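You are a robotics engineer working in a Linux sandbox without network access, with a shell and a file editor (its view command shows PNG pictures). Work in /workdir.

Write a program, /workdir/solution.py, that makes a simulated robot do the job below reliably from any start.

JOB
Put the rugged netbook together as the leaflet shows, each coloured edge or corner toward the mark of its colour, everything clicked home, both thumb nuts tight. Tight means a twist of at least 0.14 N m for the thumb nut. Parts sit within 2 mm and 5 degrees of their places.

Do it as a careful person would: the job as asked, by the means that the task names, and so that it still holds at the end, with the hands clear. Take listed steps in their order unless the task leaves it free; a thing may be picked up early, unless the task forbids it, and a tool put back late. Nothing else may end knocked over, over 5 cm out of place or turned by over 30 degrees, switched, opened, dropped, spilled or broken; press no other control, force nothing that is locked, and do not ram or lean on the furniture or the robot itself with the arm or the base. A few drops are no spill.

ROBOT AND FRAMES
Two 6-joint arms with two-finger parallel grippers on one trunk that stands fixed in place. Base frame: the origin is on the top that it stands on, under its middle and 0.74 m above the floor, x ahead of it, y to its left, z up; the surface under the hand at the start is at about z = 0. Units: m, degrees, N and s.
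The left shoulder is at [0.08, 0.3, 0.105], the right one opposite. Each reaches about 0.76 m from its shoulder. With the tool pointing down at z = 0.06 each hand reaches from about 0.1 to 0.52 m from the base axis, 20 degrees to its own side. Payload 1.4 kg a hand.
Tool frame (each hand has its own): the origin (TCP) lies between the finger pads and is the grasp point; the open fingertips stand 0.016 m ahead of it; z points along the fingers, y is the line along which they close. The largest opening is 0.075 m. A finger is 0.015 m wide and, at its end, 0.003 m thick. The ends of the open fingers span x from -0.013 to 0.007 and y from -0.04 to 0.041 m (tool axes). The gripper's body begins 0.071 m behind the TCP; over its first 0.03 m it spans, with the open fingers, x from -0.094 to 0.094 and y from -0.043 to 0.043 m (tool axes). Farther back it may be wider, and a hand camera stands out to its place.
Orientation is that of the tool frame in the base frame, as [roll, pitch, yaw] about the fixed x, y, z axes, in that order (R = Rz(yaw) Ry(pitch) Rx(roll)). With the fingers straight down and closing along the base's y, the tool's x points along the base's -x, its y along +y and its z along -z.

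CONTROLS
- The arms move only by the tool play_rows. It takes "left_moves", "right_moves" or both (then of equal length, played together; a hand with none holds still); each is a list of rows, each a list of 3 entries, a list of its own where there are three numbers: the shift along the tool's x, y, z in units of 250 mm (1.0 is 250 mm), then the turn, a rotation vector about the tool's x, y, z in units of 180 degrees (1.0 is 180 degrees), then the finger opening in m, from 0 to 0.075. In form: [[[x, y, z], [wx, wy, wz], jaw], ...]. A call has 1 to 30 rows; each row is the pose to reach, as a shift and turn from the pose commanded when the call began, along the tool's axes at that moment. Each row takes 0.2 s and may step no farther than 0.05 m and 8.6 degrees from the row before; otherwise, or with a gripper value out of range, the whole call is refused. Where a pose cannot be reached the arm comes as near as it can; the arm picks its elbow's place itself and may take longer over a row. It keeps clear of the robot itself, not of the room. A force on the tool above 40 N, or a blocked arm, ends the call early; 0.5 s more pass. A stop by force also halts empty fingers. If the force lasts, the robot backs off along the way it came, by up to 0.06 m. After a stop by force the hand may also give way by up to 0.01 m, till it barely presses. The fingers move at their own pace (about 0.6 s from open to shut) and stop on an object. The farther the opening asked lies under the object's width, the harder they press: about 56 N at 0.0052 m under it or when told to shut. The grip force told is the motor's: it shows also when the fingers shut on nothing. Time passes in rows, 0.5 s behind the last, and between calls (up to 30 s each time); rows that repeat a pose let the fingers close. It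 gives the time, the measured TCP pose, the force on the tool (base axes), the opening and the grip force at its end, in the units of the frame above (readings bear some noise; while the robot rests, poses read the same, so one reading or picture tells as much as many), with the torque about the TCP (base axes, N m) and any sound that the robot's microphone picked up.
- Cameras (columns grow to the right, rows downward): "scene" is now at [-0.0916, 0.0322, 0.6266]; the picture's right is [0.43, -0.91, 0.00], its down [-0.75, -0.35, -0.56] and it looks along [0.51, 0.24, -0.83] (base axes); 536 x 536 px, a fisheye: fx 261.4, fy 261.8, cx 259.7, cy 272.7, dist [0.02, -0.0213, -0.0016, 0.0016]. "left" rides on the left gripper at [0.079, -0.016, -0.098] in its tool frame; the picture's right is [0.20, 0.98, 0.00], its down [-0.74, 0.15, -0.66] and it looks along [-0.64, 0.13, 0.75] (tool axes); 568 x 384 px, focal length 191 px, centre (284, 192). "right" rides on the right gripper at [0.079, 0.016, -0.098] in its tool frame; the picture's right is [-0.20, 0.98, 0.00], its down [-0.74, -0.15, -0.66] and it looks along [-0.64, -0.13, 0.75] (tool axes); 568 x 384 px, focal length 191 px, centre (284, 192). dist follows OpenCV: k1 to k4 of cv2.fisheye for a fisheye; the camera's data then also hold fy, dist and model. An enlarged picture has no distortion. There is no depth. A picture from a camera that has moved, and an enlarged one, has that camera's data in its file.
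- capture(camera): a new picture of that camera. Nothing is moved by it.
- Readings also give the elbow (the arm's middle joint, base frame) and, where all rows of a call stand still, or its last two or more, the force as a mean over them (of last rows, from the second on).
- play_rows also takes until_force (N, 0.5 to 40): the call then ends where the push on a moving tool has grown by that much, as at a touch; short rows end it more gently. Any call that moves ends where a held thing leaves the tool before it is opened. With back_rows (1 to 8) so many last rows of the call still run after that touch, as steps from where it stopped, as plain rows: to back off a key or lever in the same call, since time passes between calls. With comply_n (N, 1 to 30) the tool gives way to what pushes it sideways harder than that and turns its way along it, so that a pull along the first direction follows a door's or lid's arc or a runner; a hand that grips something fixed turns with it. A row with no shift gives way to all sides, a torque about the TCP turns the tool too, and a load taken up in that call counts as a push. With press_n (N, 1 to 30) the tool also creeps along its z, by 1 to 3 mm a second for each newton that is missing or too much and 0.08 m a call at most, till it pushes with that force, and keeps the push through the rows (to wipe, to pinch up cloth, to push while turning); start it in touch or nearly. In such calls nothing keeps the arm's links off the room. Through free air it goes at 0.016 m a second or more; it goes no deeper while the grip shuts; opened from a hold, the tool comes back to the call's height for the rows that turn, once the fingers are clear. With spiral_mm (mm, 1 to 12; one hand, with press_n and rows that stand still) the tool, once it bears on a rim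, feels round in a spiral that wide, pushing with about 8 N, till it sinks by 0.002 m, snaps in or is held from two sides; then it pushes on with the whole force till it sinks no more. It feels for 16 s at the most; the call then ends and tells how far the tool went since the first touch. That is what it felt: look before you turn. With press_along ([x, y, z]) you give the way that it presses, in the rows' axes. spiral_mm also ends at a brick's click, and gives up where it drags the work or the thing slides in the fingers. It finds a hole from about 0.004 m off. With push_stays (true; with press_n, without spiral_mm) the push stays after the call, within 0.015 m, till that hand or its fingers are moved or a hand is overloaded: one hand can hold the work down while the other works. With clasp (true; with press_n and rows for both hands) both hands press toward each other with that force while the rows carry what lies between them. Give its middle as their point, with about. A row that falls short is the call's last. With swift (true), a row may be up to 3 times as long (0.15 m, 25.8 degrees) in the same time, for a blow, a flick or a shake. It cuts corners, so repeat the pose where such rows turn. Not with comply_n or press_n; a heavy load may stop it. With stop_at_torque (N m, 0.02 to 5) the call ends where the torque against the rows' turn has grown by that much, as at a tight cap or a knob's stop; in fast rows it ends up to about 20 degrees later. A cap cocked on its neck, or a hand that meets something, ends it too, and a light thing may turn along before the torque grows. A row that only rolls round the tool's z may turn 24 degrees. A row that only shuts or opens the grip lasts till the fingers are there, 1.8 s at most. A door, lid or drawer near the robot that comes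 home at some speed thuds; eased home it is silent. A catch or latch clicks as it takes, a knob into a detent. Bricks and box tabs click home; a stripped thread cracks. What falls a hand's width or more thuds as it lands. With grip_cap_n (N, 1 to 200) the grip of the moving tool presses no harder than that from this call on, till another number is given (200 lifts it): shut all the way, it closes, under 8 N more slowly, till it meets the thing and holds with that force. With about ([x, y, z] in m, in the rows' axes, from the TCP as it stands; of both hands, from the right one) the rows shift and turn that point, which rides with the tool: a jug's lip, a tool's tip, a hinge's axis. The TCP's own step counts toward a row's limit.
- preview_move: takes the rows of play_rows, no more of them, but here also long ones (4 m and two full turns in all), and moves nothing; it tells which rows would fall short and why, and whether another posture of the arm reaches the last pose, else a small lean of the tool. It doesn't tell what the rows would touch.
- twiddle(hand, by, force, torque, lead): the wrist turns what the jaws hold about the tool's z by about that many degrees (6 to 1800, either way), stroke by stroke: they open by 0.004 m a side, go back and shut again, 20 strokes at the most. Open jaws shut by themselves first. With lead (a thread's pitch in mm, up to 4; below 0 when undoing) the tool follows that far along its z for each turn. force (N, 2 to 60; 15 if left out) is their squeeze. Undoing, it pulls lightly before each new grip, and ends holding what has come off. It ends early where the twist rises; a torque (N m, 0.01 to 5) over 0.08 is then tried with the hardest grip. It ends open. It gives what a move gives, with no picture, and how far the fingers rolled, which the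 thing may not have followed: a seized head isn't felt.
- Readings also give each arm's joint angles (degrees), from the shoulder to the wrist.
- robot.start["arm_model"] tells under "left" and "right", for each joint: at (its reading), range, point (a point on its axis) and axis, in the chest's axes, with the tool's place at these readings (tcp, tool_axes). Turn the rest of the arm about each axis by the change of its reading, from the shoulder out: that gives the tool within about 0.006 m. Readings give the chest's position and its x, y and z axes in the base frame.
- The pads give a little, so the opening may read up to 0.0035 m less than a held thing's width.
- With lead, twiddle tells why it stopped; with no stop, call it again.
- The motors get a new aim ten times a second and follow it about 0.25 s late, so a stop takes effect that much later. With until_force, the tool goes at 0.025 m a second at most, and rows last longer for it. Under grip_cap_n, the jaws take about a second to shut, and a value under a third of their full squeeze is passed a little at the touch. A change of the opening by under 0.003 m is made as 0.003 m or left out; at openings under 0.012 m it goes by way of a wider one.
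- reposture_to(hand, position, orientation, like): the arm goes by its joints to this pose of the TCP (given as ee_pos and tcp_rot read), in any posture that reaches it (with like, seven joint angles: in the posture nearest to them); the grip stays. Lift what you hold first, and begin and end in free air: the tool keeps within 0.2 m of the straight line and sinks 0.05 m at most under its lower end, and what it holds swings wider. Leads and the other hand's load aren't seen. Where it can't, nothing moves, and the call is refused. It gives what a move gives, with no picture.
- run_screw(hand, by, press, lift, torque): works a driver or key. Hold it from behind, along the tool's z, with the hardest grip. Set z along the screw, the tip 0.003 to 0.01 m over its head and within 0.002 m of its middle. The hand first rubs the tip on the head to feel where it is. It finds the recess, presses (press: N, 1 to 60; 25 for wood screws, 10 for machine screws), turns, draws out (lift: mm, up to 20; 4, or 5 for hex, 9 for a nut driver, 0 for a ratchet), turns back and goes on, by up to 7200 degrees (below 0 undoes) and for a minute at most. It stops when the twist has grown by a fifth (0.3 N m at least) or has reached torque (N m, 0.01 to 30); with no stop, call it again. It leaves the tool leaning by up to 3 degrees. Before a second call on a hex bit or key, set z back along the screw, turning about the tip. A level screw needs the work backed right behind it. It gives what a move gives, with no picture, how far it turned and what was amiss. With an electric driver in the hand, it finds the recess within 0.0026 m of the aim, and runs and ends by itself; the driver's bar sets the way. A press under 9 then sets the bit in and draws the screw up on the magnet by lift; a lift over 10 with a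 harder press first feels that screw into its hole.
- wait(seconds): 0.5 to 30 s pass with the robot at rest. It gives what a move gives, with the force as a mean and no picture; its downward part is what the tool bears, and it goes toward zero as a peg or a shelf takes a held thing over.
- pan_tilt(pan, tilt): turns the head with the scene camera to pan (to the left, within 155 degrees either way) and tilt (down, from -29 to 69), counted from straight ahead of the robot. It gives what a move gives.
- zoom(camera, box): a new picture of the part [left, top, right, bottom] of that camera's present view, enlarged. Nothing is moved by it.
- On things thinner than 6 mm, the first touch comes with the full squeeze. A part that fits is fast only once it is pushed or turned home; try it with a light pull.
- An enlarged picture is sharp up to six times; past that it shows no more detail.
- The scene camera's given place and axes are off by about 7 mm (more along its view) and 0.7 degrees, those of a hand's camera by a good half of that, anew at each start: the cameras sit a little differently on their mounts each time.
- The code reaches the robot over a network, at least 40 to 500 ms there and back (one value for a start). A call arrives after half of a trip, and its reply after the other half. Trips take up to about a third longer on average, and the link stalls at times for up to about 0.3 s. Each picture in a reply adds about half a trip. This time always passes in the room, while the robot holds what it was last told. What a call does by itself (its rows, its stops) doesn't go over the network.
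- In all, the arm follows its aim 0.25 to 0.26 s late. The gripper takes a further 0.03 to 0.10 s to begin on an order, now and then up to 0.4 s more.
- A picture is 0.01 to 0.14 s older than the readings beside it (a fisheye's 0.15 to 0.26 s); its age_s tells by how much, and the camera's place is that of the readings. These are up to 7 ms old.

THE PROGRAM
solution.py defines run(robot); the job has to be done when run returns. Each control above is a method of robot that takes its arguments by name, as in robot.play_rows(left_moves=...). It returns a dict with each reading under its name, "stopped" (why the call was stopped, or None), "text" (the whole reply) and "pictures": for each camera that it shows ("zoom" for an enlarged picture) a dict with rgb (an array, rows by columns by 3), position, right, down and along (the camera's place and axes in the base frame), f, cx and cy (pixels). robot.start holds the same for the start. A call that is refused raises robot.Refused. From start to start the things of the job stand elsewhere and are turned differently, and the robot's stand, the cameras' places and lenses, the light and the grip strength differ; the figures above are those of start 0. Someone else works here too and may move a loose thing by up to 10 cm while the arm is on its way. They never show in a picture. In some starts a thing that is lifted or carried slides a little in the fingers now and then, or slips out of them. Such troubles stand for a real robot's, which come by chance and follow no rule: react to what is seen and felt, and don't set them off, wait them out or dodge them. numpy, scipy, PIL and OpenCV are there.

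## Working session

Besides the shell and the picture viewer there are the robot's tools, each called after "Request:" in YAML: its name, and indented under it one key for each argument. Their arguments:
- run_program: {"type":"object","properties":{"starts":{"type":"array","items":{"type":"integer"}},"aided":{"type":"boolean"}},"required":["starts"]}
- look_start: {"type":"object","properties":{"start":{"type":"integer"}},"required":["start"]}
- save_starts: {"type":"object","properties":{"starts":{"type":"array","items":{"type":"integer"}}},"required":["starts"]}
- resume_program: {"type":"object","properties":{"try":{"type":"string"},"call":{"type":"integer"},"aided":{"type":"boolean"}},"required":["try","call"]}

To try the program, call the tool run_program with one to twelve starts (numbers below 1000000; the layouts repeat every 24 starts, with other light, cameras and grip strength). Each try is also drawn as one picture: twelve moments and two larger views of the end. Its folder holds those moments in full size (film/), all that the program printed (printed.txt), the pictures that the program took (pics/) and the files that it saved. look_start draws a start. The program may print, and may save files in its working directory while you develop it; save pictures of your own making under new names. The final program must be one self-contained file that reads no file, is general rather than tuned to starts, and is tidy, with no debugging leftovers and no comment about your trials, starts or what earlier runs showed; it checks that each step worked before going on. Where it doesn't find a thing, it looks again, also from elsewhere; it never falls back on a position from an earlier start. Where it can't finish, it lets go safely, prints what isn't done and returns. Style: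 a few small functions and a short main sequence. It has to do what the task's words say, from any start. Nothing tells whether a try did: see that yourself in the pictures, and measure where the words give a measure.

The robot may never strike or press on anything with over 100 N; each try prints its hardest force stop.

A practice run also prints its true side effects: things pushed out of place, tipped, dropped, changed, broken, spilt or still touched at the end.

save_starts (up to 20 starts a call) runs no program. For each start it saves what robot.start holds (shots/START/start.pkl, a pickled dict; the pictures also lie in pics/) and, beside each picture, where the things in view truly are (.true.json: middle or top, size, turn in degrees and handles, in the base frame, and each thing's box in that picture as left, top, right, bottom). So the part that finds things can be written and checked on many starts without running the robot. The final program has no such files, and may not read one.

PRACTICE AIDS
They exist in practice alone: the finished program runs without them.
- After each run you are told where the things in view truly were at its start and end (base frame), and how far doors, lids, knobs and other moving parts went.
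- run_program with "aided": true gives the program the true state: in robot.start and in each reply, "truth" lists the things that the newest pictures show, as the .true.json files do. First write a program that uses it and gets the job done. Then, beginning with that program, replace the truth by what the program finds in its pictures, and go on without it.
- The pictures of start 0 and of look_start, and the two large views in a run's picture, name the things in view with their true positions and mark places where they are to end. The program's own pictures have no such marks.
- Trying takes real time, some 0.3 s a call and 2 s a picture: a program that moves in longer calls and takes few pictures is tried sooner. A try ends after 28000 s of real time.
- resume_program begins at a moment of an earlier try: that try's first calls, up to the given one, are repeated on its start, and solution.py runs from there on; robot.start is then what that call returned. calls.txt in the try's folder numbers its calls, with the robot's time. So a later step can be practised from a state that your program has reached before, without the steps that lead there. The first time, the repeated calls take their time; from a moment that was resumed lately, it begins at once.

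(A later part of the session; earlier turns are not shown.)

```bash
cd /workdir; ls; ls dev; wc -l dev/{vis,shapes,arm,plan,survey,work,main}.py
```

```text
backup
dev
dev_c4
pics
runs
shots
solution.py
start0
tmp
__pycache__
an008.py
an009a.py
an009b.py
an009c.py
an010.py
an010b.py
an012.py
an012b.py
an015.py
an016.py
an021.py
an021b.py
an021c.py
an022.py
an024.py
an026.py
an_bias.py
an_k.py
arm.py
bot0.py
build.py
calib.py
devlog.py
dt.sh
ed.py
exp1.py
exp10.py
exp2.py
exp3.py
exp4.py
exp5.py
exp6.py
exp7.py
exp8.py
exp9.py
fing0.py
fing1.py
fing2.py
fing3.py
fit_chassis.py
fit_chassis2.py
fit_chassis3.py
fit_chassis4.py
fit_cover.py
fit_parts.py
fit_parts2.py
fit_parts3.py
gather1.py
kin.py
lg.sh
main.py
mont.py
moved.py
off.py
plan.py
raw.py
sfm.py
shapes.py
shapes_old.py
sm.sh
stitch.py
survey.py
t_bat.py
t_chain.py
t_choose.py
t_clip.py
t_coin.py
t_col.py
t_ext.py
t_fan.py
t_far.py
t_fing.py
t_inlet.py
t_mat.py
t_meas.py
t_mem.py
t_mos.py
t_net.py
t_ov.py
t_plan.py
t_reg.py
t_rum.py
t_sink.py
t_survey.py
t_sw.py
t_top.py
t_trav.py
t_x.py
texts.txt
tools.py
truth.py
vis.py
whole.py
work.py
work_old.py
  371 dev/vis.py
  105 dev/shapes.py
  331 dev/arm.py
  114 dev/plan.py
  273 dev/survey.py
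  442 dev/work.py
  198 dev/main.py
 1834 total
```

```bash
cd /workdir; cat dev/arm.py
```

```text
from shapes import *
from devlog import log, show, U


# ---------------------------------------------------------------- the arms
# An arm's six angles: heading, upper arm, forearm and wrist pitch, wrist lean, roll. The hand's frame lies between
# the ends of the fingertips, with z up along the fingers, y along their closing line and the camera toward -x.

AXES = np.array([[0, 0, 1], [0, 1, 0], [0, 1, 0], [0, 1, 0], [1, 0, 0], [0, 0, 1]], float)
HAND_IN_TOOL = pose((1 * MM, 0, 16 * MM), np.diag([-1.0, 1, -1]))
STIFFNESS = np.array([80, 80, 80, 10, 10, 10])
PLAY = np.radians([0.32, 1.05, 0.9, 0.72, 0.86, 0.72])
WIDE, CRUISE, SHOULDER_TORQUE, WRIST_TORQUE = 0.075, 0.065, 11.2, 3.2
PARKED = np.radians([0, -40, 85, -135, 0, 0])
STRETCH, FOLD = np.radians([18, 130])

# Balls round the gripper, the camera, its stalk and its line of sight: x, y, z in the hand's frame and radius.
GRIPPER = MM * np.array([[44, 0, 115, 62], [20, 30, 85, 30], [20, -30, 85, 30], [45, 0, 170, 45], [-79, 0, 114, 36],
                         [-45, 0, 160, 25], [-26, 0, 38, 3], [-52, 0, 76, 3]])


class Mishap(Exception):
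    """A step didn't work."""


def ball_gap(balls, obstacles):
    """The least gap between the balls and the obstacles, which are (shape, pose) pairs."""
    return min((shape.gaps(apply(inv(place), balls[:, :3])) - balls[:, 3]).min() for shape, place in obstacles)


class Chain:
    """The geometry of one arm."""

    def __init__(self, start, side):
        model, used = start['arm_model'][side], [0, 1, 3, 4, 5, 6]
        points, axes = np.array(model['point'])[used] + start['chest position'], np.array(model['axis'])[used]
        hand = pose(np.add(model['tcp'], start['chest position']), np.array(model['tool_axes']).T) @ HAND_IN_TOOL
        wrist = points[5] + axes[5] * (axes[5] @ (points[4] - points[5]))
        lengths = np.linalg.norm(np.diff([*points[1:4], wrist], axis=0), axis=1)
        self.links = np.array([[*points[0, :2], points[1, 2]], [np.linalg.norm((points[1] - points[0])[:2]), 0, 0],
                               UP * lengths[0], UP * lengths[1], -UP * lengths[2], 0 * UP, -apply(inv(hand), wrist)])
        self.rest = self.angles(hand)
        signs = np.sign((self.jacobian(self.rest)[3:].T * axes).sum(1))
        ranges = np.array(model['range'])[used] - np.array(model['at'])[used, None]
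        self.limits = np.sort(self.rest[:, None] + signs[:, None] * np.radians(ranges)).T

    def frames(self, angles):
        steps = [pose(link, turn(axis * angle)) for link, axis, angle in zip(self.links, AXES, angles)]
        return np.array(list(accumulate([*steps, pose(self.links[6])], np.matmul)))

    def hand(self, angles):
        return self.frames(angles)[-1]

    def jacobian(self, angles):
        frames = self.frames(angles)
        axes = (frames[:6, :3, :3] @ AXES[:, :, None])[:, :, 0]
        return np.c_[np.cross(axes, frames[6, :3, 3] - frames[:6, :3, 3]), axes].T

    def angles(self, hand):
        """The angles for one hand pose or an array of them; NaN where the arm is too short."""
        x, y, z = np.moveaxis(hand[..., :3, 3] - hand[..., :3, :3] @ self.links[6] - self.links[0], -1, 0)
        heading = np.arctan2(y, x)
        cos, sin = np.cos(heading)[..., None], np.sin(heading)[..., None]
        ahead, aside = cos * hand[..., 0, :3] + sin * hand[..., 1, :3], cos * hand[..., 1, :3] - sin * hand[..., 0, :3]
        pitch = np.arctan2(ahead[..., 2], hand[..., 2, 2])
        upper, fore, drop = self.links[2:5, 2]
        out, high = np.hypot(x, y) - self.links[1, 0] - drop * np.sin(pitch), z - drop * np.cos(pitch)
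        bend = (out ** 2 + high ** 2 - upper ** 2 - fore ** 2) / (2 * upper * fore)
        elbow = np.arccos(np.where(np.abs(bend) < 1, bend, np.nan))
        shoulder = np.arctan2(out, high) - np.arctan2(fore * np.sin(elbow), upper + fore * np.cos(elbow))
        return np.stack([heading, shoulder, elbow, pitch - shoulder - elbow, -np.arcsin(np.clip(aside[..., 2], -1, 1)),
                         np.arctan2(aside[..., 0], aside[..., 1])], -1)

    def room(self, angles):
        """How many degrees the angles keep from their limits, from a straight elbow and from a folded one."""
        elbow = angles[..., 2:3]
        spare = np.concatenate([angles - self.limits[0], self.limits[1] - angles, elbow - STRETCH, FOLD - elbow], -1)
        return np.degrees(np.nan_to_num(spare.min(-1), nan=-1))


class Arm:
    """One arm with its camera. Poses are the hand's true ones; angles are those that the motors read."""

    def __init__(self, robot, side, furniture):
        self.robot, self.side, self.chain, self.furniture = robot, side, Chain(robot.start, side), furniture
        self.offsets, self.gains, self.drift = np.zeros(6), np.ones(6), np.eye(4)
        self.play, self.sag = PLAY.copy(), np.zeros(6)
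        self.jaw, self.clicked, self.clarity = WIDE, False, 0
        self.held = self.hold = self.grasp = None
        self.base = flat(*self.chain.links[0, :2])
        self.inward = -np.sign(self.base[1, 3])
        self.ready = self.solve(self.base @ flat(0, 0, 0.1, 10 * self.inward) @ flat(0.28))
        self.read(robot.start)
        self.command = self.angles
        self.mount = self.told_mount = inv(self.hand()) @ View(robot.start['pictures'][side]).told

    def listen(self, reply):
        heard = str(reply.get('heard'))
        self.clicked = 'snap' in heard or self.clicked and 'pop' not in heard

    def read(self, reply):
        self.reply, self.width = reply, reply[self.side + '_width']
        log('reply', reply)
        self.listen(reply)
        rotation = Rotation.from_euler('xyz', reply[self.side + '_tcp_rot'], degrees=True).as_matrix()
        self.angles = self.chain.angles(pose(reply[self.side + '_ee_pos'], rotation) @ HAND_IN_TOOL)

    def bent(self, angles):
        return self.chain.rest + self.offsets + self.gains * (angles - self.chain.rest)

    def hand(self, angles=None):
        return self.drift @ self.chain.hand(self.bent(self.angles if angles is None else angles))

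    def solve(self, hand):
        return self.chain.rest + (self.chain.angles(inv(self.drift) @ hand) - self.chain.rest - self.offsets) / self.gains

    def balls(self, angles, loaded=True):
        """Balls that enclose the forearm, the wrist and the gripper, and points on the fingers' ends and the load."""
        *_, elbow, wrist, lean, _, hand = self.drift @ self.chain.frames(self.bent(angles))
        links = np.r_[np.linspace(elbow[:3, 3], wrist[:3, 3], 5), [lean[:3, 3]]]
        points = [[0, self.jaw / 2, 0], [0, -self.jaw / 2, 0]]
        if self.held and loaded:
            points = np.r_[points, apply(inv(self.grasp), self.held.shape.edges[::10, :3])]
        return np.r_[np.c_[links, np.full(6, 0.05)], np.c_[apply(hand, GRIPPER[:, :3]), GRIPPER[:, 3]],
                     np.c_[apply(hand, points), np.zeros(len(points))]]

    def space(self, balls):
        """The least gap between these balls and the furniture or the robot itself."""
        return ball_gap(balls, [*self.furniture, (MAST_ROOM, np.eye(4))])

    def send(self, commands, rests=2, **options):
        """Plays the commanded angles as rows."""
        steps = [self.command]
        for command in commands:
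            command = np.clip(command, *(self.chain.limits + [[0.01], [-0.01]]))
            gap = between(self.chain.hand(steps[-1]), self.chain.hand(command))
            count = int(max(np.linalg.norm(gap[:3]) / 0.042, np.linalg.norm(gap[3:]) / 0.13)) + 1
            steps += list(np.linspace(steps[-1], command, count + 1)[1:])
        steps = steps[1:] + steps[-1:] * rests
        for first in range(0, len(steps), 30):
            origin = self.chain.hand(self.command) @ inv(HAND_IN_TOOL)
            moves = [between(origin, self.chain.hand(step) @ inv(HAND_IN_TOOL)) for step in steps[first:first + 30]]
            rows = [[(move[:3] / 0.25).tolist(), (move[3:] / np.pi).tolist(), float(self.jaw)] for move in moves]
            self.read(self.robot.play_rows(**{self.side + '_moves': rows}, **options))
            self.command = steps[first:first + 30][-1]
            trouble = self.reply['stopped'] or next((key for key in self.reply if 'out of reach' in key), None)
            if trouble:
                self.restart(self.reach(flat(z=0.01) @ self.hand()))
                raise Mishap(f'the {self.side} arm was stopped: {trouble}')

    def restart(self, angles):
        """Goes to these angles by an absolute command, since a stop of either arm leaves the last one unknown."""
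        tool = self.chain.hand(angles) @ inv(HAND_IN_TOOL)
        turned = Rotation.from_matrix(tool[:3, :3]).as_euler('xyz', degrees=True)
        self.read(self.robot.reposture_to(hand=self.side, position=tool[:3, 3].tolist(), orientation=turned.tolist()))
        self.command = angles

    def friction(self, angles):
        """How far each joint trails its command; at the shoulder that grows with the arm's outreach."""
        return self.play * [1, np.clip(-self.chain.jacobian(angles)[2, 1] / 0.33, 0.5, 1.5), 1, 1, 1, 1]

    def bear(self, angles, push=0):
        """Allows for the weight of the held part at this posture, and for a push that the hand is to give."""
        self.sag = (UP * (self.held.weight if self.held else 0) + push) @ self.chain.jacobian(angles)[:3] / STIFFNESS

    def follow(self, path, rests=3, ease=False):
        """Leads the joints through these angles, each commanded ahead by its friction; returns the ways they last went.

        With ease, the last row takes that lead off again.
        """
        at, commands, way = self.angles, [], np.zeros(6)
        for angles in path:
            moving, lead = np.abs(angles - at) > np.radians(0.1), self.friction(angles)
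            turned = np.where(moving, np.sign(angles - at), way)
            if (turned != way).any() and len(path) > 1:
                commands.append(at + self.sag + turned * lead * 0.8)
            at, way = np.where(moving, angles, at), turned
            commands.append(at + self.sag + way * lead)
        before = self.angles  #D
        self.send(commands + commands[-1:] * (rests - ease) + [at + self.sag] * ease, 0)
        log('move', self.side, int(ease), *[np.degrees(v).round(2).tolist() for v in (at, at - before, at - self.angles, way / 57.3, self.play, self.sag)])
        return way

    def adjust(self, path):
        """Makes a short move in free air, and learns from how far the joints miss its end."""
        moved = np.abs(path[-1] - self.angles) > 0.004
        way = self.follow(path, ease=True)
        miss = np.clip(path[-1] - self.angles, -0.02, 0.02) * moved
        small = np.clip(miss, -0.005, 0.005)
        self.play = np.clip(self.play + 0.15 * way * small + 0.02 * (PLAY - self.play), 0.6 * PLAY, 1.4 * PLAY)
        self.sag = np.clip(self.sag + 0.6 * miss - 0.45 * small, -0.025, 0.025)

    def reach(self, hand):
        """The angles for this pose or, where a joint can't follow, for its place with the least lean in or out."""
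        across = np.cross(unit((hand[:3, 3] - self.base[:3, 3]) * [1, 1, 0]), UP)
        leans = sorted(range(-20, 70), key=abs)
        angles = self.solve(np.array([pose(hand[:3, 3], turn(across * np.radians(lean)) @ hand[:3, :3]) for lean in leans]))
        room = self.chain.room(angles * [1, 1, 1, 1, 1, 0])
        return angles[np.argmax(room > min(2, room.max() - 0.1))]

    def polar(self, angles):
        """The hand's bearing from the arm's base, its distance and height, its turn from that bearing and its lean."""
        hand = inv(self.base) @ self.hand(angles)
        x, y, z = hand[:3, 3]
        yaw, pitch, roll = Rotation.from_matrix(hand[:3, :3]).as_euler('ZYX')
        twist = angles[5] + (yaw - np.arctan2(y, x) - angles[5] + np.pi) % (2 * np.pi) - np.pi
        return np.array([np.arctan2(y, x), np.hypot(x, y), z, twist, pitch, roll])

    def passing(self, polar):
        """The angles for a pose on the way, raised so far that the hand and its load clear all that lies about."""
        bearing, distance, height, twist, pitch, roll = polar
        hand = self.base @ flat(yaw=np.degrees(bearing)) @ pose(
            (distance, 0, height), Rotation.from_euler('ZYX', [twist, pitch, roll]).as_matrix())
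        for _ in range(2):
            balls = self.balls(self.reach(hand))
            hand[2, 3] += max(CRUISE - (balls[:, 2] - 0.7 * balls[:, 3]).min(), 0)
        return self.reach(hand)

    def route(self, first, last):
        """A way between two postures that rises, swings over and comes down; and its gap to the furniture."""
        ends, best = [self.polar(first), self.polar(last)], (-np.inf, None)
        for outmost, farthest, extra in ((0.05, 0.42, 0), (0.05, 0.33, 0), (-1.5, 0.33, 0), (0.05, 0.36, 0.05), (0.05, 0.27, 0.03)):
            stops = ends[:]
            if best[1] or np.abs((ends[1] - ends[0]) * [1, 3, 0, 0.5, 0.5, 0.5]).max() > 0.2:
                inner = np.sort(self.inward * np.array([outmost, 1.15]))
                stops[1:1] = [np.r_[np.clip(bearing, *inner), np.clip(distance, 0.27, farthest), CRUISE + extra, rest]
                              for bearing, distance, _, *rest in ends]
            way = [self.passing(polar) for a, b in zip(stops, stops[1:]) for polar in np.linspace(
                a, b, int(np.abs((b - a) * [1.4, 4, 0, 1, 1, 1]).max() / 0.12) + 2)[1:]]
            way = [self.passing(ends[0]), *way]
            gap = self.space(np.concatenate([self.balls(angles) for angles in way]))
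            if gap > best[0] + 2 * MM:
                best = gap, [*self.straight(first, way[0]), *way[1:], *self.straight(way[-1], last)]
            if gap > 0.01:
                break
        return best

    def straight(self, first, last, step=0.018):
        """Angles along the straight line between two postures."""
        here, way = self.hand(first), between(self.hand(first), self.hand(last))
        count = int(np.linalg.norm(way[:3]) / step) + 1
        return [self.reach(nudge(here, way * k / count)) for k in range(1, count)] + [last]

    def travel(self, angles):
        if self.hand()[2, 3] > 0.25:
            self.restart(self.ready)
        _, way = self.route(self.angles, angles)
        log('route', _ * 1e3, len(way))
        self.bear(angles)
        self.follow(way, ease=True)

    def park(self):
        """Folds the arm upward, out of the other arm's way and the scene camera's sight."""
        if self.hand()[2, 3] < 0.25:
            self.travel(self.ready)
            self.follow([PARKED], rests=0)

    def line(self, hand):
        """Angles for a slow move along a straight line to this pose."""
        return self.straight(self.angles, self.reach(hand), 0.006)

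    def rise(self, height, rests=1):
        self.bear(self.angles)
        self.follow(self.line(flat(z=height) @ self.hand()), rests)

    def swung(self, angles, height):
        """The angles with the shoulder alone turned so far that the hand is at this height."""
        angles = angles.copy()
        for _ in range(3):
            angles[1] += (height - self.hand(angles)[2, 3]) / self.chain.jacobian(angles)[2, 1]
        return angles

    def lower(self, height):
        """Brings the hand to this height by the shoulder alone, which leaves the other joints held by their friction."""
        count = int(abs(height - self.hand()[2, 3]) / 0.005) + 1
        self.follow(np.linspace(self.angles, self.swung(self.angles, height), count + 1)[1:])

    def trim(self, height):
        """Corrects the hand's height by elbow and wrist, as the shoulder moves in jumps when the arm is far out."""
        miss = np.inf
        for _ in range(4):
            last, miss = miss, height - self.hand()[2, 3]
            if abs(miss) < 0.8 * MM or miss < -2 * MM and last - miss > -0.5 * MM and last < 0:
                return
            steps = np.linalg.lstsq(self.chain.jacobian(self.angles)[:3, 2:4], UP * max(miss, -3 * MM), rcond=None)[0]
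            self.follow([self.angles + np.r_[0, 0, steps, 0, 0]], ease=True)
            log('trim', miss * 1e3, (height - self.hand()[2, 3]) * 1e3)

    def strength(self, angles):
        """How hard the hand can press down in this posture before the shoulder or the wrist gives too far."""
        levers = self.chain.jacobian(angles)[2]
        return min(SHOULDER_TORQUE / abs(levers[1]), WRIST_TORQUE / np.linalg.norm(levers[3:5]))

    def press(self, *forces):
        """Loads the joints so that the resting hand presses straight down, with each force in turn till a click."""
        last = 0
        for force in np.unique(np.minimum(forces, self.strength(self.angles))):
            resting = self.angles + self.sag + self.friction(self.angles) * [0, 1, 0, 0, 0, 0]
            load = -self.chain.jacobian(self.angles)[2] / STIFFNESS
            self.send([resting + load * step for step in np.linspace(last, force, int((force - last) / 5) + 2)[1:]])
            log('pressed', force, self.reply.get(self.side + '_mean force'), self.clicked, self.hand()[:3, 3] * 1e3)
            last = force
            if self.clicked:
                break
        self.send(np.linspace(self.command, self.angles + self.sag, int(last / 12) + 2)[1:], rests=1)

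    def grip(self, opening, **options):
        """Moves the fingers, with the strain taken off the joints."""
        self.jaw = min(opening, WIDE)
        self.send([self.angles + self.sag], **options)

    def look(self, points=None, margin=0.0):
        """A picture by the hand's camera, enlarged till it just holds the points with a margin round them."""
        lens = self.robot.start['pictures'][self.side]
        centre = half = middle = np.array([lens['cx'], lens['cy']])
        if points is not None:
            seen = apply(inv(self.hand() @ self.mount), points)
            corners = np.concatenate([(seen[:, :2] + k * margin) / np.maximum(seen[:, 2:], 0.02) for k in (1, -1)])
            corners = np.clip(centre + lens['f'] * corners, 0, 2 * centre)
            half = centre * np.clip((np.ptp(corners, axis=0) / (2 * centre)).max(), 0.2, 1)
            middle = np.clip((corners.min(0) + corners.max(0)) / 2, half, 2 * centre - half)
        if half[0] < 0.95 * centre[0]:
            reply = self.robot.zoom(camera=self.side, box=[*(middle - half).tolist(), *(middle + half).tolist()])
        else:
            reply = self.robot.capture(camera=self.side)
        self.listen(reply)
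        log('truth', reply)
        view = View(*reply['pictures'].values())
        self.angles = self.chain.angles(view.told @ inv(self.told_mount))
        view.place, view.blind = self.hand() @ self.mount, [(fingers(self.width), inv(self.mount))]
        return view
```

```bash
cd /workdir; cat dev/plan.py dev/shapes.py
```

```text
from arm import *


# ---------------------------------------------------------------- what goes where, and how it can be held

Kind = namedtuple('Kind', 'turns lever perch weight proud push grips')
Seat = namedtuple('Seat', 'kind place entry')
Hold = namedtuple('Hold', 'strain arm number hand grasp width slack')

# For each kind of part: how many turns leave it looking the same; how far out its guides lie and how high it is laid
# out (mm); its weight (N); how far above its seat it comes to rest (mm); whether it is pushed home while held or when
# free; and its grips as the place of the fingertips, the turn of the closing line from the part's y, and the width.
KINDS = {
    'fan': Kind(2, 30, 0, 0, 0, None, [(0, 0, 2.5, 0, 50), (0, 0, 2.5, 90, 50)]),
    'processor': Kind(1, 18, 12, 0, 0, None, [(0, 0, -1, 0, 35), (0, 0, -1, 90, 35)]),
    'heat sink': Kind(1, 28, 3, 1, 0, None, [(-6, 0, 0, 0, 40.2), (10, 0, 0, 0, 40.2), (0, -8, 0, 90, 60.4)]),
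    'clip': Kind(2, 28, 12, 0, 2, 'held', [(0, 0, -0.5, 90, 65.8), (0, 0, 0, 0, 10.8)]),
    'coin cell': Kind(24, 0, 12, 0, 1.5, 'free', [(0, 0, 0.6, 0, 20)]),
    'wireless card': Kind(1, 15, 12, 0, 2, 'free', [(0, 0, -1.2, 0, 26.9), (0, 0, -1.2, 90, 30)]),
    'memory': Kind(1, 34, 12, 0, 1.2, 'free', [(0, 0, -0.2, 0, 29.9), (0, 0, -0.2, 90, 67.8)]),
    'speaker': Kind(2, 24, 0, 0, 0, None, [(0, 0, 3.5, 0, 15.8), (0, 0, 3.5, 90, 56)]),
    'inlet': Kind(1, 8, 0, 0, 0, None, [(0, -3, 7.5, 90, 13.6)]),
    'disk': Kind(1, 39, 0, 0.5, 0, None, [(0, 0, 2, 90, 54)]),
    'cover': Kind(1, 70, 0, 1.2, 0, None, [(0, 0, 4, 0, 13)]),
    'nut': Kind(24, 0, 0, 0, 4, None, [(0, 0, 2.5, 0, 19.6)]),
    'battery': Kind(1, 70, 0, 3, 5, 'free', [(0, 0, 16, 0, 47.4)]),
    'foot': Kind(24, 0, 0, 0, 0.5, 'held', [(0, 0, 3.5, 0, 18)]),
    'fingertips': Kind(24, 0, 0, 0, 0, 'held', [(0, 0, 0, 0, 0)]),
}
MAKESHIFTS = {'heat sink': [(-48, 12.1, 1.5, 0, 7.5), (-96.3, -27, 0, 90, 12.9)], 'inlet': [(0, 0, 4, 0, 15.7)]}
SKEWS = (0, -12, 12, -24, 24)

# The leaflet's order: the kind, its place in the netbook (mm and degrees) and the height at which its guides begin.
SEATS = [Seat(kind, flat(x * MM, y * MM, z * MM, yaw), entry * MM) for kind, x, y, z, yaw, entry in [
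    ('fan', -77.9, 19.5, 0, 0, 7), ('processor', -16.05, 45.5, 2, 0, 4.7), ('heat sink', -16.05, 45.5, 5, 0, 14.4),
    ('clip', -16.05, 45.5, 10.5, 30.26, 14.4), ('coin cell', 33, 38.5, 2.45, 0, 6.2),
    ('wireless card', -80.1, -26.5, 2, 0, 4.7), ('memory', -4.05, -1.5, 2, 0, 4.7), ('memory', -4.05, -45.5, 2, 0, 4.7),
    ('speaker', -78, -55.5, 0, 0, 8), ('speaker', 78, -55.5, 0, 0, 8), ('inlet', 92, 65.5, 0, 0, 4.7),
    ('disk', 80, 9.5, 0, 0, 4.7), ('cover', 0, 0, 15, 0, 25), *[('nut', x, y, 17, 0, 25) for x, y in STUDS],
    ('battery', 0, 108, -3, 0, 14.8), *[('foot', x, y, RIM, 0, 18.4) for x, y in PEGS]]]


@lru_cache(None)
def grasps(kind):
    """Hand poses in the part's frame, each with its width, lean and skew and whether it is a makeshift.

    Each grip is taken from both sides and leans about the closing line. Makeshifts only serve to fetch a part nearer.
    """
    grips, turns = KINDS[kind].grips, KINDS[kind].turns
    return [(flat(x * MM, y * MM, z * MM, yaw + side + skew) @ pose(rotation=turn([0, np.radians(lean), 0]))
             @ flat(-np.clip(lean / 25, -1, 1) * 5 * MM), width * MM, lean, np.radians(abs(skew)), skew or k >= len(grips))
            for k, (x, y, z, yaw, width) in enumerate(grips + MAKESHIFTS.get(kind, []))
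            for side, lean, skew in product((0, 180), range(-45, 46, 5), SKEWS if turns < 3 and width < 55 else [0])]


def finger_gap(hand, opening, things):
    """The least gap between the fingers and the things, which are (shape, pose) pairs."""
    own, gaps = fingers(round(min(opening, WIDE), 3)), [0.01]
    points = np.r_[own.edges[own.edges[:, 2] < 0.03][::2, :3], own.corners]
    for shape, place in things:
        relative = inv(place) @ hand
        if np.linalg.norm(relative[:2, 3]) < 0.08 + np.linalg.norm(shape.corners, axis=1).max():
            gaps += [shape.gaps(apply(relative, points)).min(), own.gaps(apply(inv(relative), shape.corners)).min()]
    return min(gaps)


def widest(hand, width, things):
    """An opening of the fingers that shares the free space between the part and the things round it."""
    gap = finger_gap(hand, width + 3 * MM, things)
    return next((width + spare for spare in np.array([18, 13, 9, 6]) * MM
                 if finger_gap(hand, width + spare, things) > min(spare / 4, gap - 0.1 * MM)), width + 4 * MM)


def holds(arms, kind, place, things, spare, lift=0.0, among=None, near=None, awkward=False):
    """The easiest way for each arm and grasp to hold a part at this place, with the jaws opened by spare.

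    In the netbook, where the fingers may have to stay higher, lift tells by how much. Awkward holds may be makeshifts and
    may use up the margin that is otherwise kept round the furniture.
    """
    found, turns, leeway = {}, KINDS[kind].turns, 0.022 * awkward
    places = np.array([place @ flat(yaw=360 * k / turns) for k in range(turns)])
    for arm, (number, (grasp, width, lean, skew, makeshift)) in product(arms, enumerate(grasps(kind))):
        if (arm.side, number) not in among if among is not None else makeshift and not awkward:
            continue
        hands, slack = places @ grasp, width / np.cos(skew) - width + 0.016 * np.tan(skew)
        angles = arm.solve(hands)
        room = np.minimum(arm.chain.room(angles), arm.chain.room(arm.solve(flat(z=0.02) @ hands)) + 2)
        strains = 6 / np.maximum(room, 1) + (lean / 15) ** 2 + np.maximum(0.8 - angles[:, 2], 0) * 4 + 8 * skew
        if near:
            strains += np.abs(angles - arm.angles).max(1) if arm is near else 2
        for k in sorted(np.flatnonzero(room > 3), key=strains.__getitem__):
            balls = arm.balls(angles[k], loaded=False)[:-2]
            clearance = (balls[:, 2] - balls[:, 3]).min()
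            space = min(arm.space(balls), clearance) if clearance > 0 else -1
            gap = finger_gap(flat(z=lift) @ hands[k], width + slack + spare, things) if space > -leeway else 0
            if gap > 0.2 * MM and ball_gap(balls[balls[:, 3] > 0.01], things) > -5 * MM:
                crowding = 12 * MM / (gap + 2 * MM) + (0.01 / (space + 0.004) if space > 0 else 2.5 - 2 * space / MM)
                weakness = max(30 - arm.strength(angles[k]), 0) / 1.5 * (lift > 0 and KINDS[kind].push == 'held')
                found[arm.side, number] = Hold(strains[k] + crowding + weakness, arm, number, hands[k], grasp, width, slack)
                break
    return found


def reachable(hold):
    """Whether there is a way to the hold that is hardly tighter than the hold itself."""
    arm, angles = hold.arm, hold.arm.solve(hold.hand)
    return arm.route(arm.ready, angles)[0] > 1.3 * min(arm.space(arm.balls(angles, loaded=False)), 0) - 2 * MM


def easiest(starts, ends):
    """The easiest pair of holds that share arm and grasp, with their strain first; or None."""
    pairs = sorted([(starts[key].strain + ends[key].strain, starts[key], ends[key]) for key in starts if key in ends],
                   key=lambda pair: pair[0])
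    return next((pair for pair in pairs[:12] if reachable(pair[1])), None)
from vis import *


# ---------------------------------------------------------------- the netbook and its parts
# The netbook's frame lies on the middle of the mainboard, with y toward the battery bay. Each part's frame lies
# under its middle (the heat sink's under its plate), turned as the part sits in the netbook.

BOARD, GREEN, DARK, BLACK, GREY = (38, 72, 50), (40, 90, 55), (40, 40, 42), (15, 15, 15), (76, 77, 81)
WHITE, CREAM, STEEL, COPPER, TAN = (190, 190, 188), (160, 157, 145), (130, 130, 130), (150, 85, 40), (160, 135, 85)
YELLOW, ORANGE, RED, NAVY, PURPLE = (175, 145, 35), (195, 95, 25), (160, 30, 35), (35, 62, 115), (62, 40, 95)
RIM, FLOOR = 14.8, -20.6
BOARD_HEIGHT = 23.5 * MM
STUDS = [(36, 68.5), (36, -68.5)]
PEGS = [(-137, -66.5), (-137, 117.4), (137, -66.5), (137, 117.4)]


def holes(places, width, top, colour=BLACK):
    return [disc(x, y, width, top, top + 0.05, colour) for x, y in places]


def brackets(x, y, width, depth, leg):
    """The four corner brackets round a seat."""
    corners = [(x + i * (width / 2 + 3), y + j * (depth / 2 + 3), i, j) for i, j in product((1, -1), repeat=2)]
    return [slab(*sorted([u, u - i * a]), *sorted([v, v - j * b]), 0, 4.7, DARK, False)
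            for u, v, i, j in corners for a, b in ((leg + 2.5, 2.5), (2.5, leg + 2.5))]


def pins(x, y, dx, dy, top):
    return [box(x + k * dx, y + k * dy, 2.6, 2.6, 0, top, STEEL, False) for k in (1, -1)]


NETBOOK = Shape([
    slab(-127, 127, -80, 80, FLOOR, 0, BOARD, False), slab(-103.5, 103.5, 83.25, 132.65, FLOOR, -3, GREY),
    slab(-149.4, -122.2, -82.4, 132.65, FLOOR, RIM, GREY), slab(122.2, 149.4, -82.4, 132.65, FLOOR, RIM, GREY),
    slab(-122.2, 122.2, -82.4, -77.65, FLOOR, RIM, GREY), slab(-122.2, 122.2, 77.6, 83.25, FLOOR, RIM, GREY),
    slab(-122.2, -103.5, 83.25, 132.65, FLOOR, RIM, GREY), slab(103.5, 122.2, 83.25, 132.65, FLOOR, RIM, GREY),
    slab(126, 146.15, -4.6, 55.65, RIM, RIM + 0.15, WHITE), slab(46.85, 79.05, 78.55, 83.75, RIM, RIM + 0.3, ORANGE),
    box(-16.05, 45.5, 32.9, 32.9, 0, 2, TAN), prism([[-45.15, 63.3], [-33.75, 74.65], [-45.15, 74.65]], 0, 0.2, WHITE),
    box(80, 50.55, 34.15, 5, 0, 0.55, ORANGE), box(105.55, 65.5, 6, 10, 0, 0.55, RED), disc(33, 38.5, 16, 0, 2.45, DARK),
    box(-4.05, 11.7, 56, 4, 0, 2, YELLOW), box(-4.05, -1.45, 60, 22.2, 0, 1.95, DARK),
    box(-4.05, -32.35, 56, 4, 0, 2, YELLOW), box(-4.05, -45.5, 60, 22.2, 0, 1.95, DARK),
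    box(-80.1, -13.95, 20, 4, 0, 2, YELLOW), box(-80.1, -26.5, 23.9, 21.1, 0, 1.95, DARK),
    *[box(x, y, side, side, 0, 0.9, DARK)
      for x, y, side in [(-95, 65.5, 9.9), (60, 61.5, 8.9), (-50.1, -22.5, 7.9), (42, -14.5, 11.9)]],
    *[disc(x, y, 12, 0, 15, GREY) for x, y in STUDS], *[disc(x, y, 5, 15, 25, (160,) * 3) for x, y in STUDS],
    *[disc(x, y, 6.85, RIM, 18.4, (55,) * 3) for x, y in PEGS],
    *brackets(-16.05, 45.5, 35, 35, 4.1), *brackets(-4.05, -1.5, 67.6, 30, 5), *brackets(-4.05, -45.5, 67.6, 30, 5),
    *brackets(-80.1, -26.5, 30, 26.8, 4), *brackets(80, 9.5, 54, 78.5, 9.8), *brackets(92, 65.5, 14, 16, 2.5),
    *[box(33 + i * 8.7, 38.5 + j * 8.7, 5, 5, 0, 6.2, DARK, False) for i, j in product((1, -1), repeat=2)],
    *pins(-77.9, 19.5, 21, 21, 7), *pins(-16.05, 45.5, 24, 14, 14.4), *pins(-78, -55.5, 24, 0, 8),
    *pins(78, -55.5, 24, 0, 8)], 2 * MM)

HULL = Shape([slab(-151, 151, -84, 134, FLOOR, RIM + 1, UNKNOWN, False)])

SHAPES = {
    'fan': Shape([box(0, 0, 50, 50, 0, 10.7, DARK), disc(0, 0, 18.2, 10.7, 11, STEEL),
                  *holes([(21, 21), (-21, -21)], 4.2, 10.7)], MM),
    'processor': Shape([box(0, 0, 35, 35, 0, 1.8, GREEN), box(0, 0, 24, 24, 1.8, 3, STEEL),
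                        prism([[-17.1, 7.3], [-7.3, 17.1], [-17.1, 17.1]], 1.8, 1.95, WHITE)], MM),
    'heat sink': Shape([box(0, 0, 60.4, 40.2, 0, 3, COPPER), *holes([(24, 14), (-24, -14)], 3.8, 3),
                        slab(-5, 15, -3.8, 3.8, 3, 6, COPPER, False), slab(-102.7, -24, 8.3, 15.85, 3, 6, COPPER),
                        slab(-102.7, -95.2, -3.5, 8.3, 3, 6, COPPER), slab(-102.8, -89.9, -50, -3.5, -2.3, 8, COPPER)]),
    'clip': Shape([box(0, 0, 65.8, 10.8, 0, 2.5, BLUE, False), box(0, 0, 65.8, 10.8, 2.5, 2.6, STEEL),
                   *holes([(27.8, 0), (-27.8, 0)], 3.9, 2.6, BLUE)], MM),
    'coin cell': Shape([disc(0, 0, 20, 0, 3.1, BLUE, False), disc(0, 0, 20, 3.1, 3.2, STEEL)], MM),
    'wireless card': Shape([box(0, 0, 30, 26.9, 0, 1.3, PURPLE), slab(-13.1, 13.1, 9.1, 13.4, 1.3, 1.45, YELLOW),
                            box(0, -2, 24, 18, 1.3, 3.2, STEEL), box(0, -2, 20.1, 13.1, 3.2, 3.3, WHITE)], MM),
    'memory': Shape([box(0, 0, 67.8, 29.9, 1.1, 2.5, NAVY), slab(-31.3, 31.3, 11.05, 14.85, 2.5, 2.65, YELLOW),
                     *[box(x, -1.7, 11.1, 14.1, 2.5, 3.9, DARK) for x in (-22.2, -8.05, 8.05, 22.2)],
                     box(-15.1, -1.7, 24.3, 10.3, 3.9, 4, WHITE)], MM),
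    'speaker': Shape([box(0, 0, 56, 15.8, 0, 12, DARK), disc(0, 0, 29, 12, 12.2, STEEL, depth=11.2),
                      *holes([(24, 0), (-24, 0)], 4.1, 12)], MM),
    'inlet': Shape([box(0, 0, 13.6, 15.75, 0, 12, CREAM), slab(2.65, 6.75, -7.2, 7.2, 12, 12.1, RED)], 0.7 * MM),
    'disk': Shape([box(0, 0, 54, 78.3, 0, 8.4, BLUE, False), box(0, 0, 54, 78.3, 8.4, 8.5, STEEL),
                   slab(-22.1, 22.1, -28.4, 11.8, 8.5, 8.6, WHITE), slab(-20, 20, 36.15, 39, 8.5, 8.8, ORANGE)]),
    'cover': Shape([box(0, 0, 250, 164.2, 0, 2, GREY), box(0, 0, 129, 13, 2, 12, GREY, False),
                    slab(-78.4, -22, -58.2, -31.9, 2, 2.1, WHITE), *holes(STUDS, 6.5, 2, BLUE),
                    *[box(-80.2, 29 + 5 * k, 40, 2.2, 2, 2.1, DARK, abs(k) == 3) for k in range(-3, 4)]], 2 * MM),
    'nut': Shape([disc(0, 0, 19.65, 0, 9, BLUE, False), disc(0, 0, 19.65, 9, 9.1, STEEL),
                  *holes([(0, 0)], 5.65, 9.1, (40, 55, 70))], MM),
    'battery': Shape([box(0, 0, 206, 47.4, 0, 20, DARK), slab(-81, -20.7, -12.8, -4.9, 20, 20.1, WHITE),
                      slab(47.5, 80.9, -24, -21.2, 1, 20.3, ORANGE)], 2 * MM),
    'foot': Shape([disc(0, 0, 18, 0, 11.5, ORANGE), disc(0, 0, 15, 11.5, 13, ORANGE, False)], MM),
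}

# What else stands about: the leaflet from the middle of its lower edge, the pink mat from its middle, and the robot's
# own mast and arm bases, and the room that the arms have to leave round that mast.
LEAFLET = Shape([block(oblong(-5, 200, -213, 213), oblong(128, 150, -213, 213), 0, 270, UNKNOWN, False)])
PINK_MAT = Shape([box(0, 0, 212, 238, 0, 4, PINK, False)])
STANDS = Shape([disc(-8, 0, 112, 0, 12, UNKNOWN, False),
                block(oblong(-60, 34, -42, 42), oblong(-160, -50, -42, 42), 0, 400, UNKNOWN, False),
                *[disc(60, y, 100, 0, 170, UNKNOWN, False) for y in (300, -300)],
                *[box(60, y, 84, 220, 0, 2, UNKNOWN, False) for y in (300, -300)]])
MAST_ROOM = Shape([block(oblong(-60, 50, -56, 56), oblong(-160, 0, -56, 56), 0, 400, UNKNOWN, False)])


@lru_cache(200)
def fingers(width):
    """Both fingers in the hand's frame at this opening (m)."""
    levels = [(0, 6, -0.15, 2.93), (26.3, 29.3, 0.75, 7.54), (66, 64.2, 3.34, 24.3)]
    blocks = []
    for side in (1, -1):
        rings = [oblong(-6, back, *sorted(side * (width / MM / 2 + np.array(faces)))) for _, back, *faces in levels]
        blocks += [block(rings[k], rings[k + 1], levels[k][0], levels[k + 1][0], (60, 60, 60)) for k in (0, 1)]
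    return Shape(blocks, MM)
```

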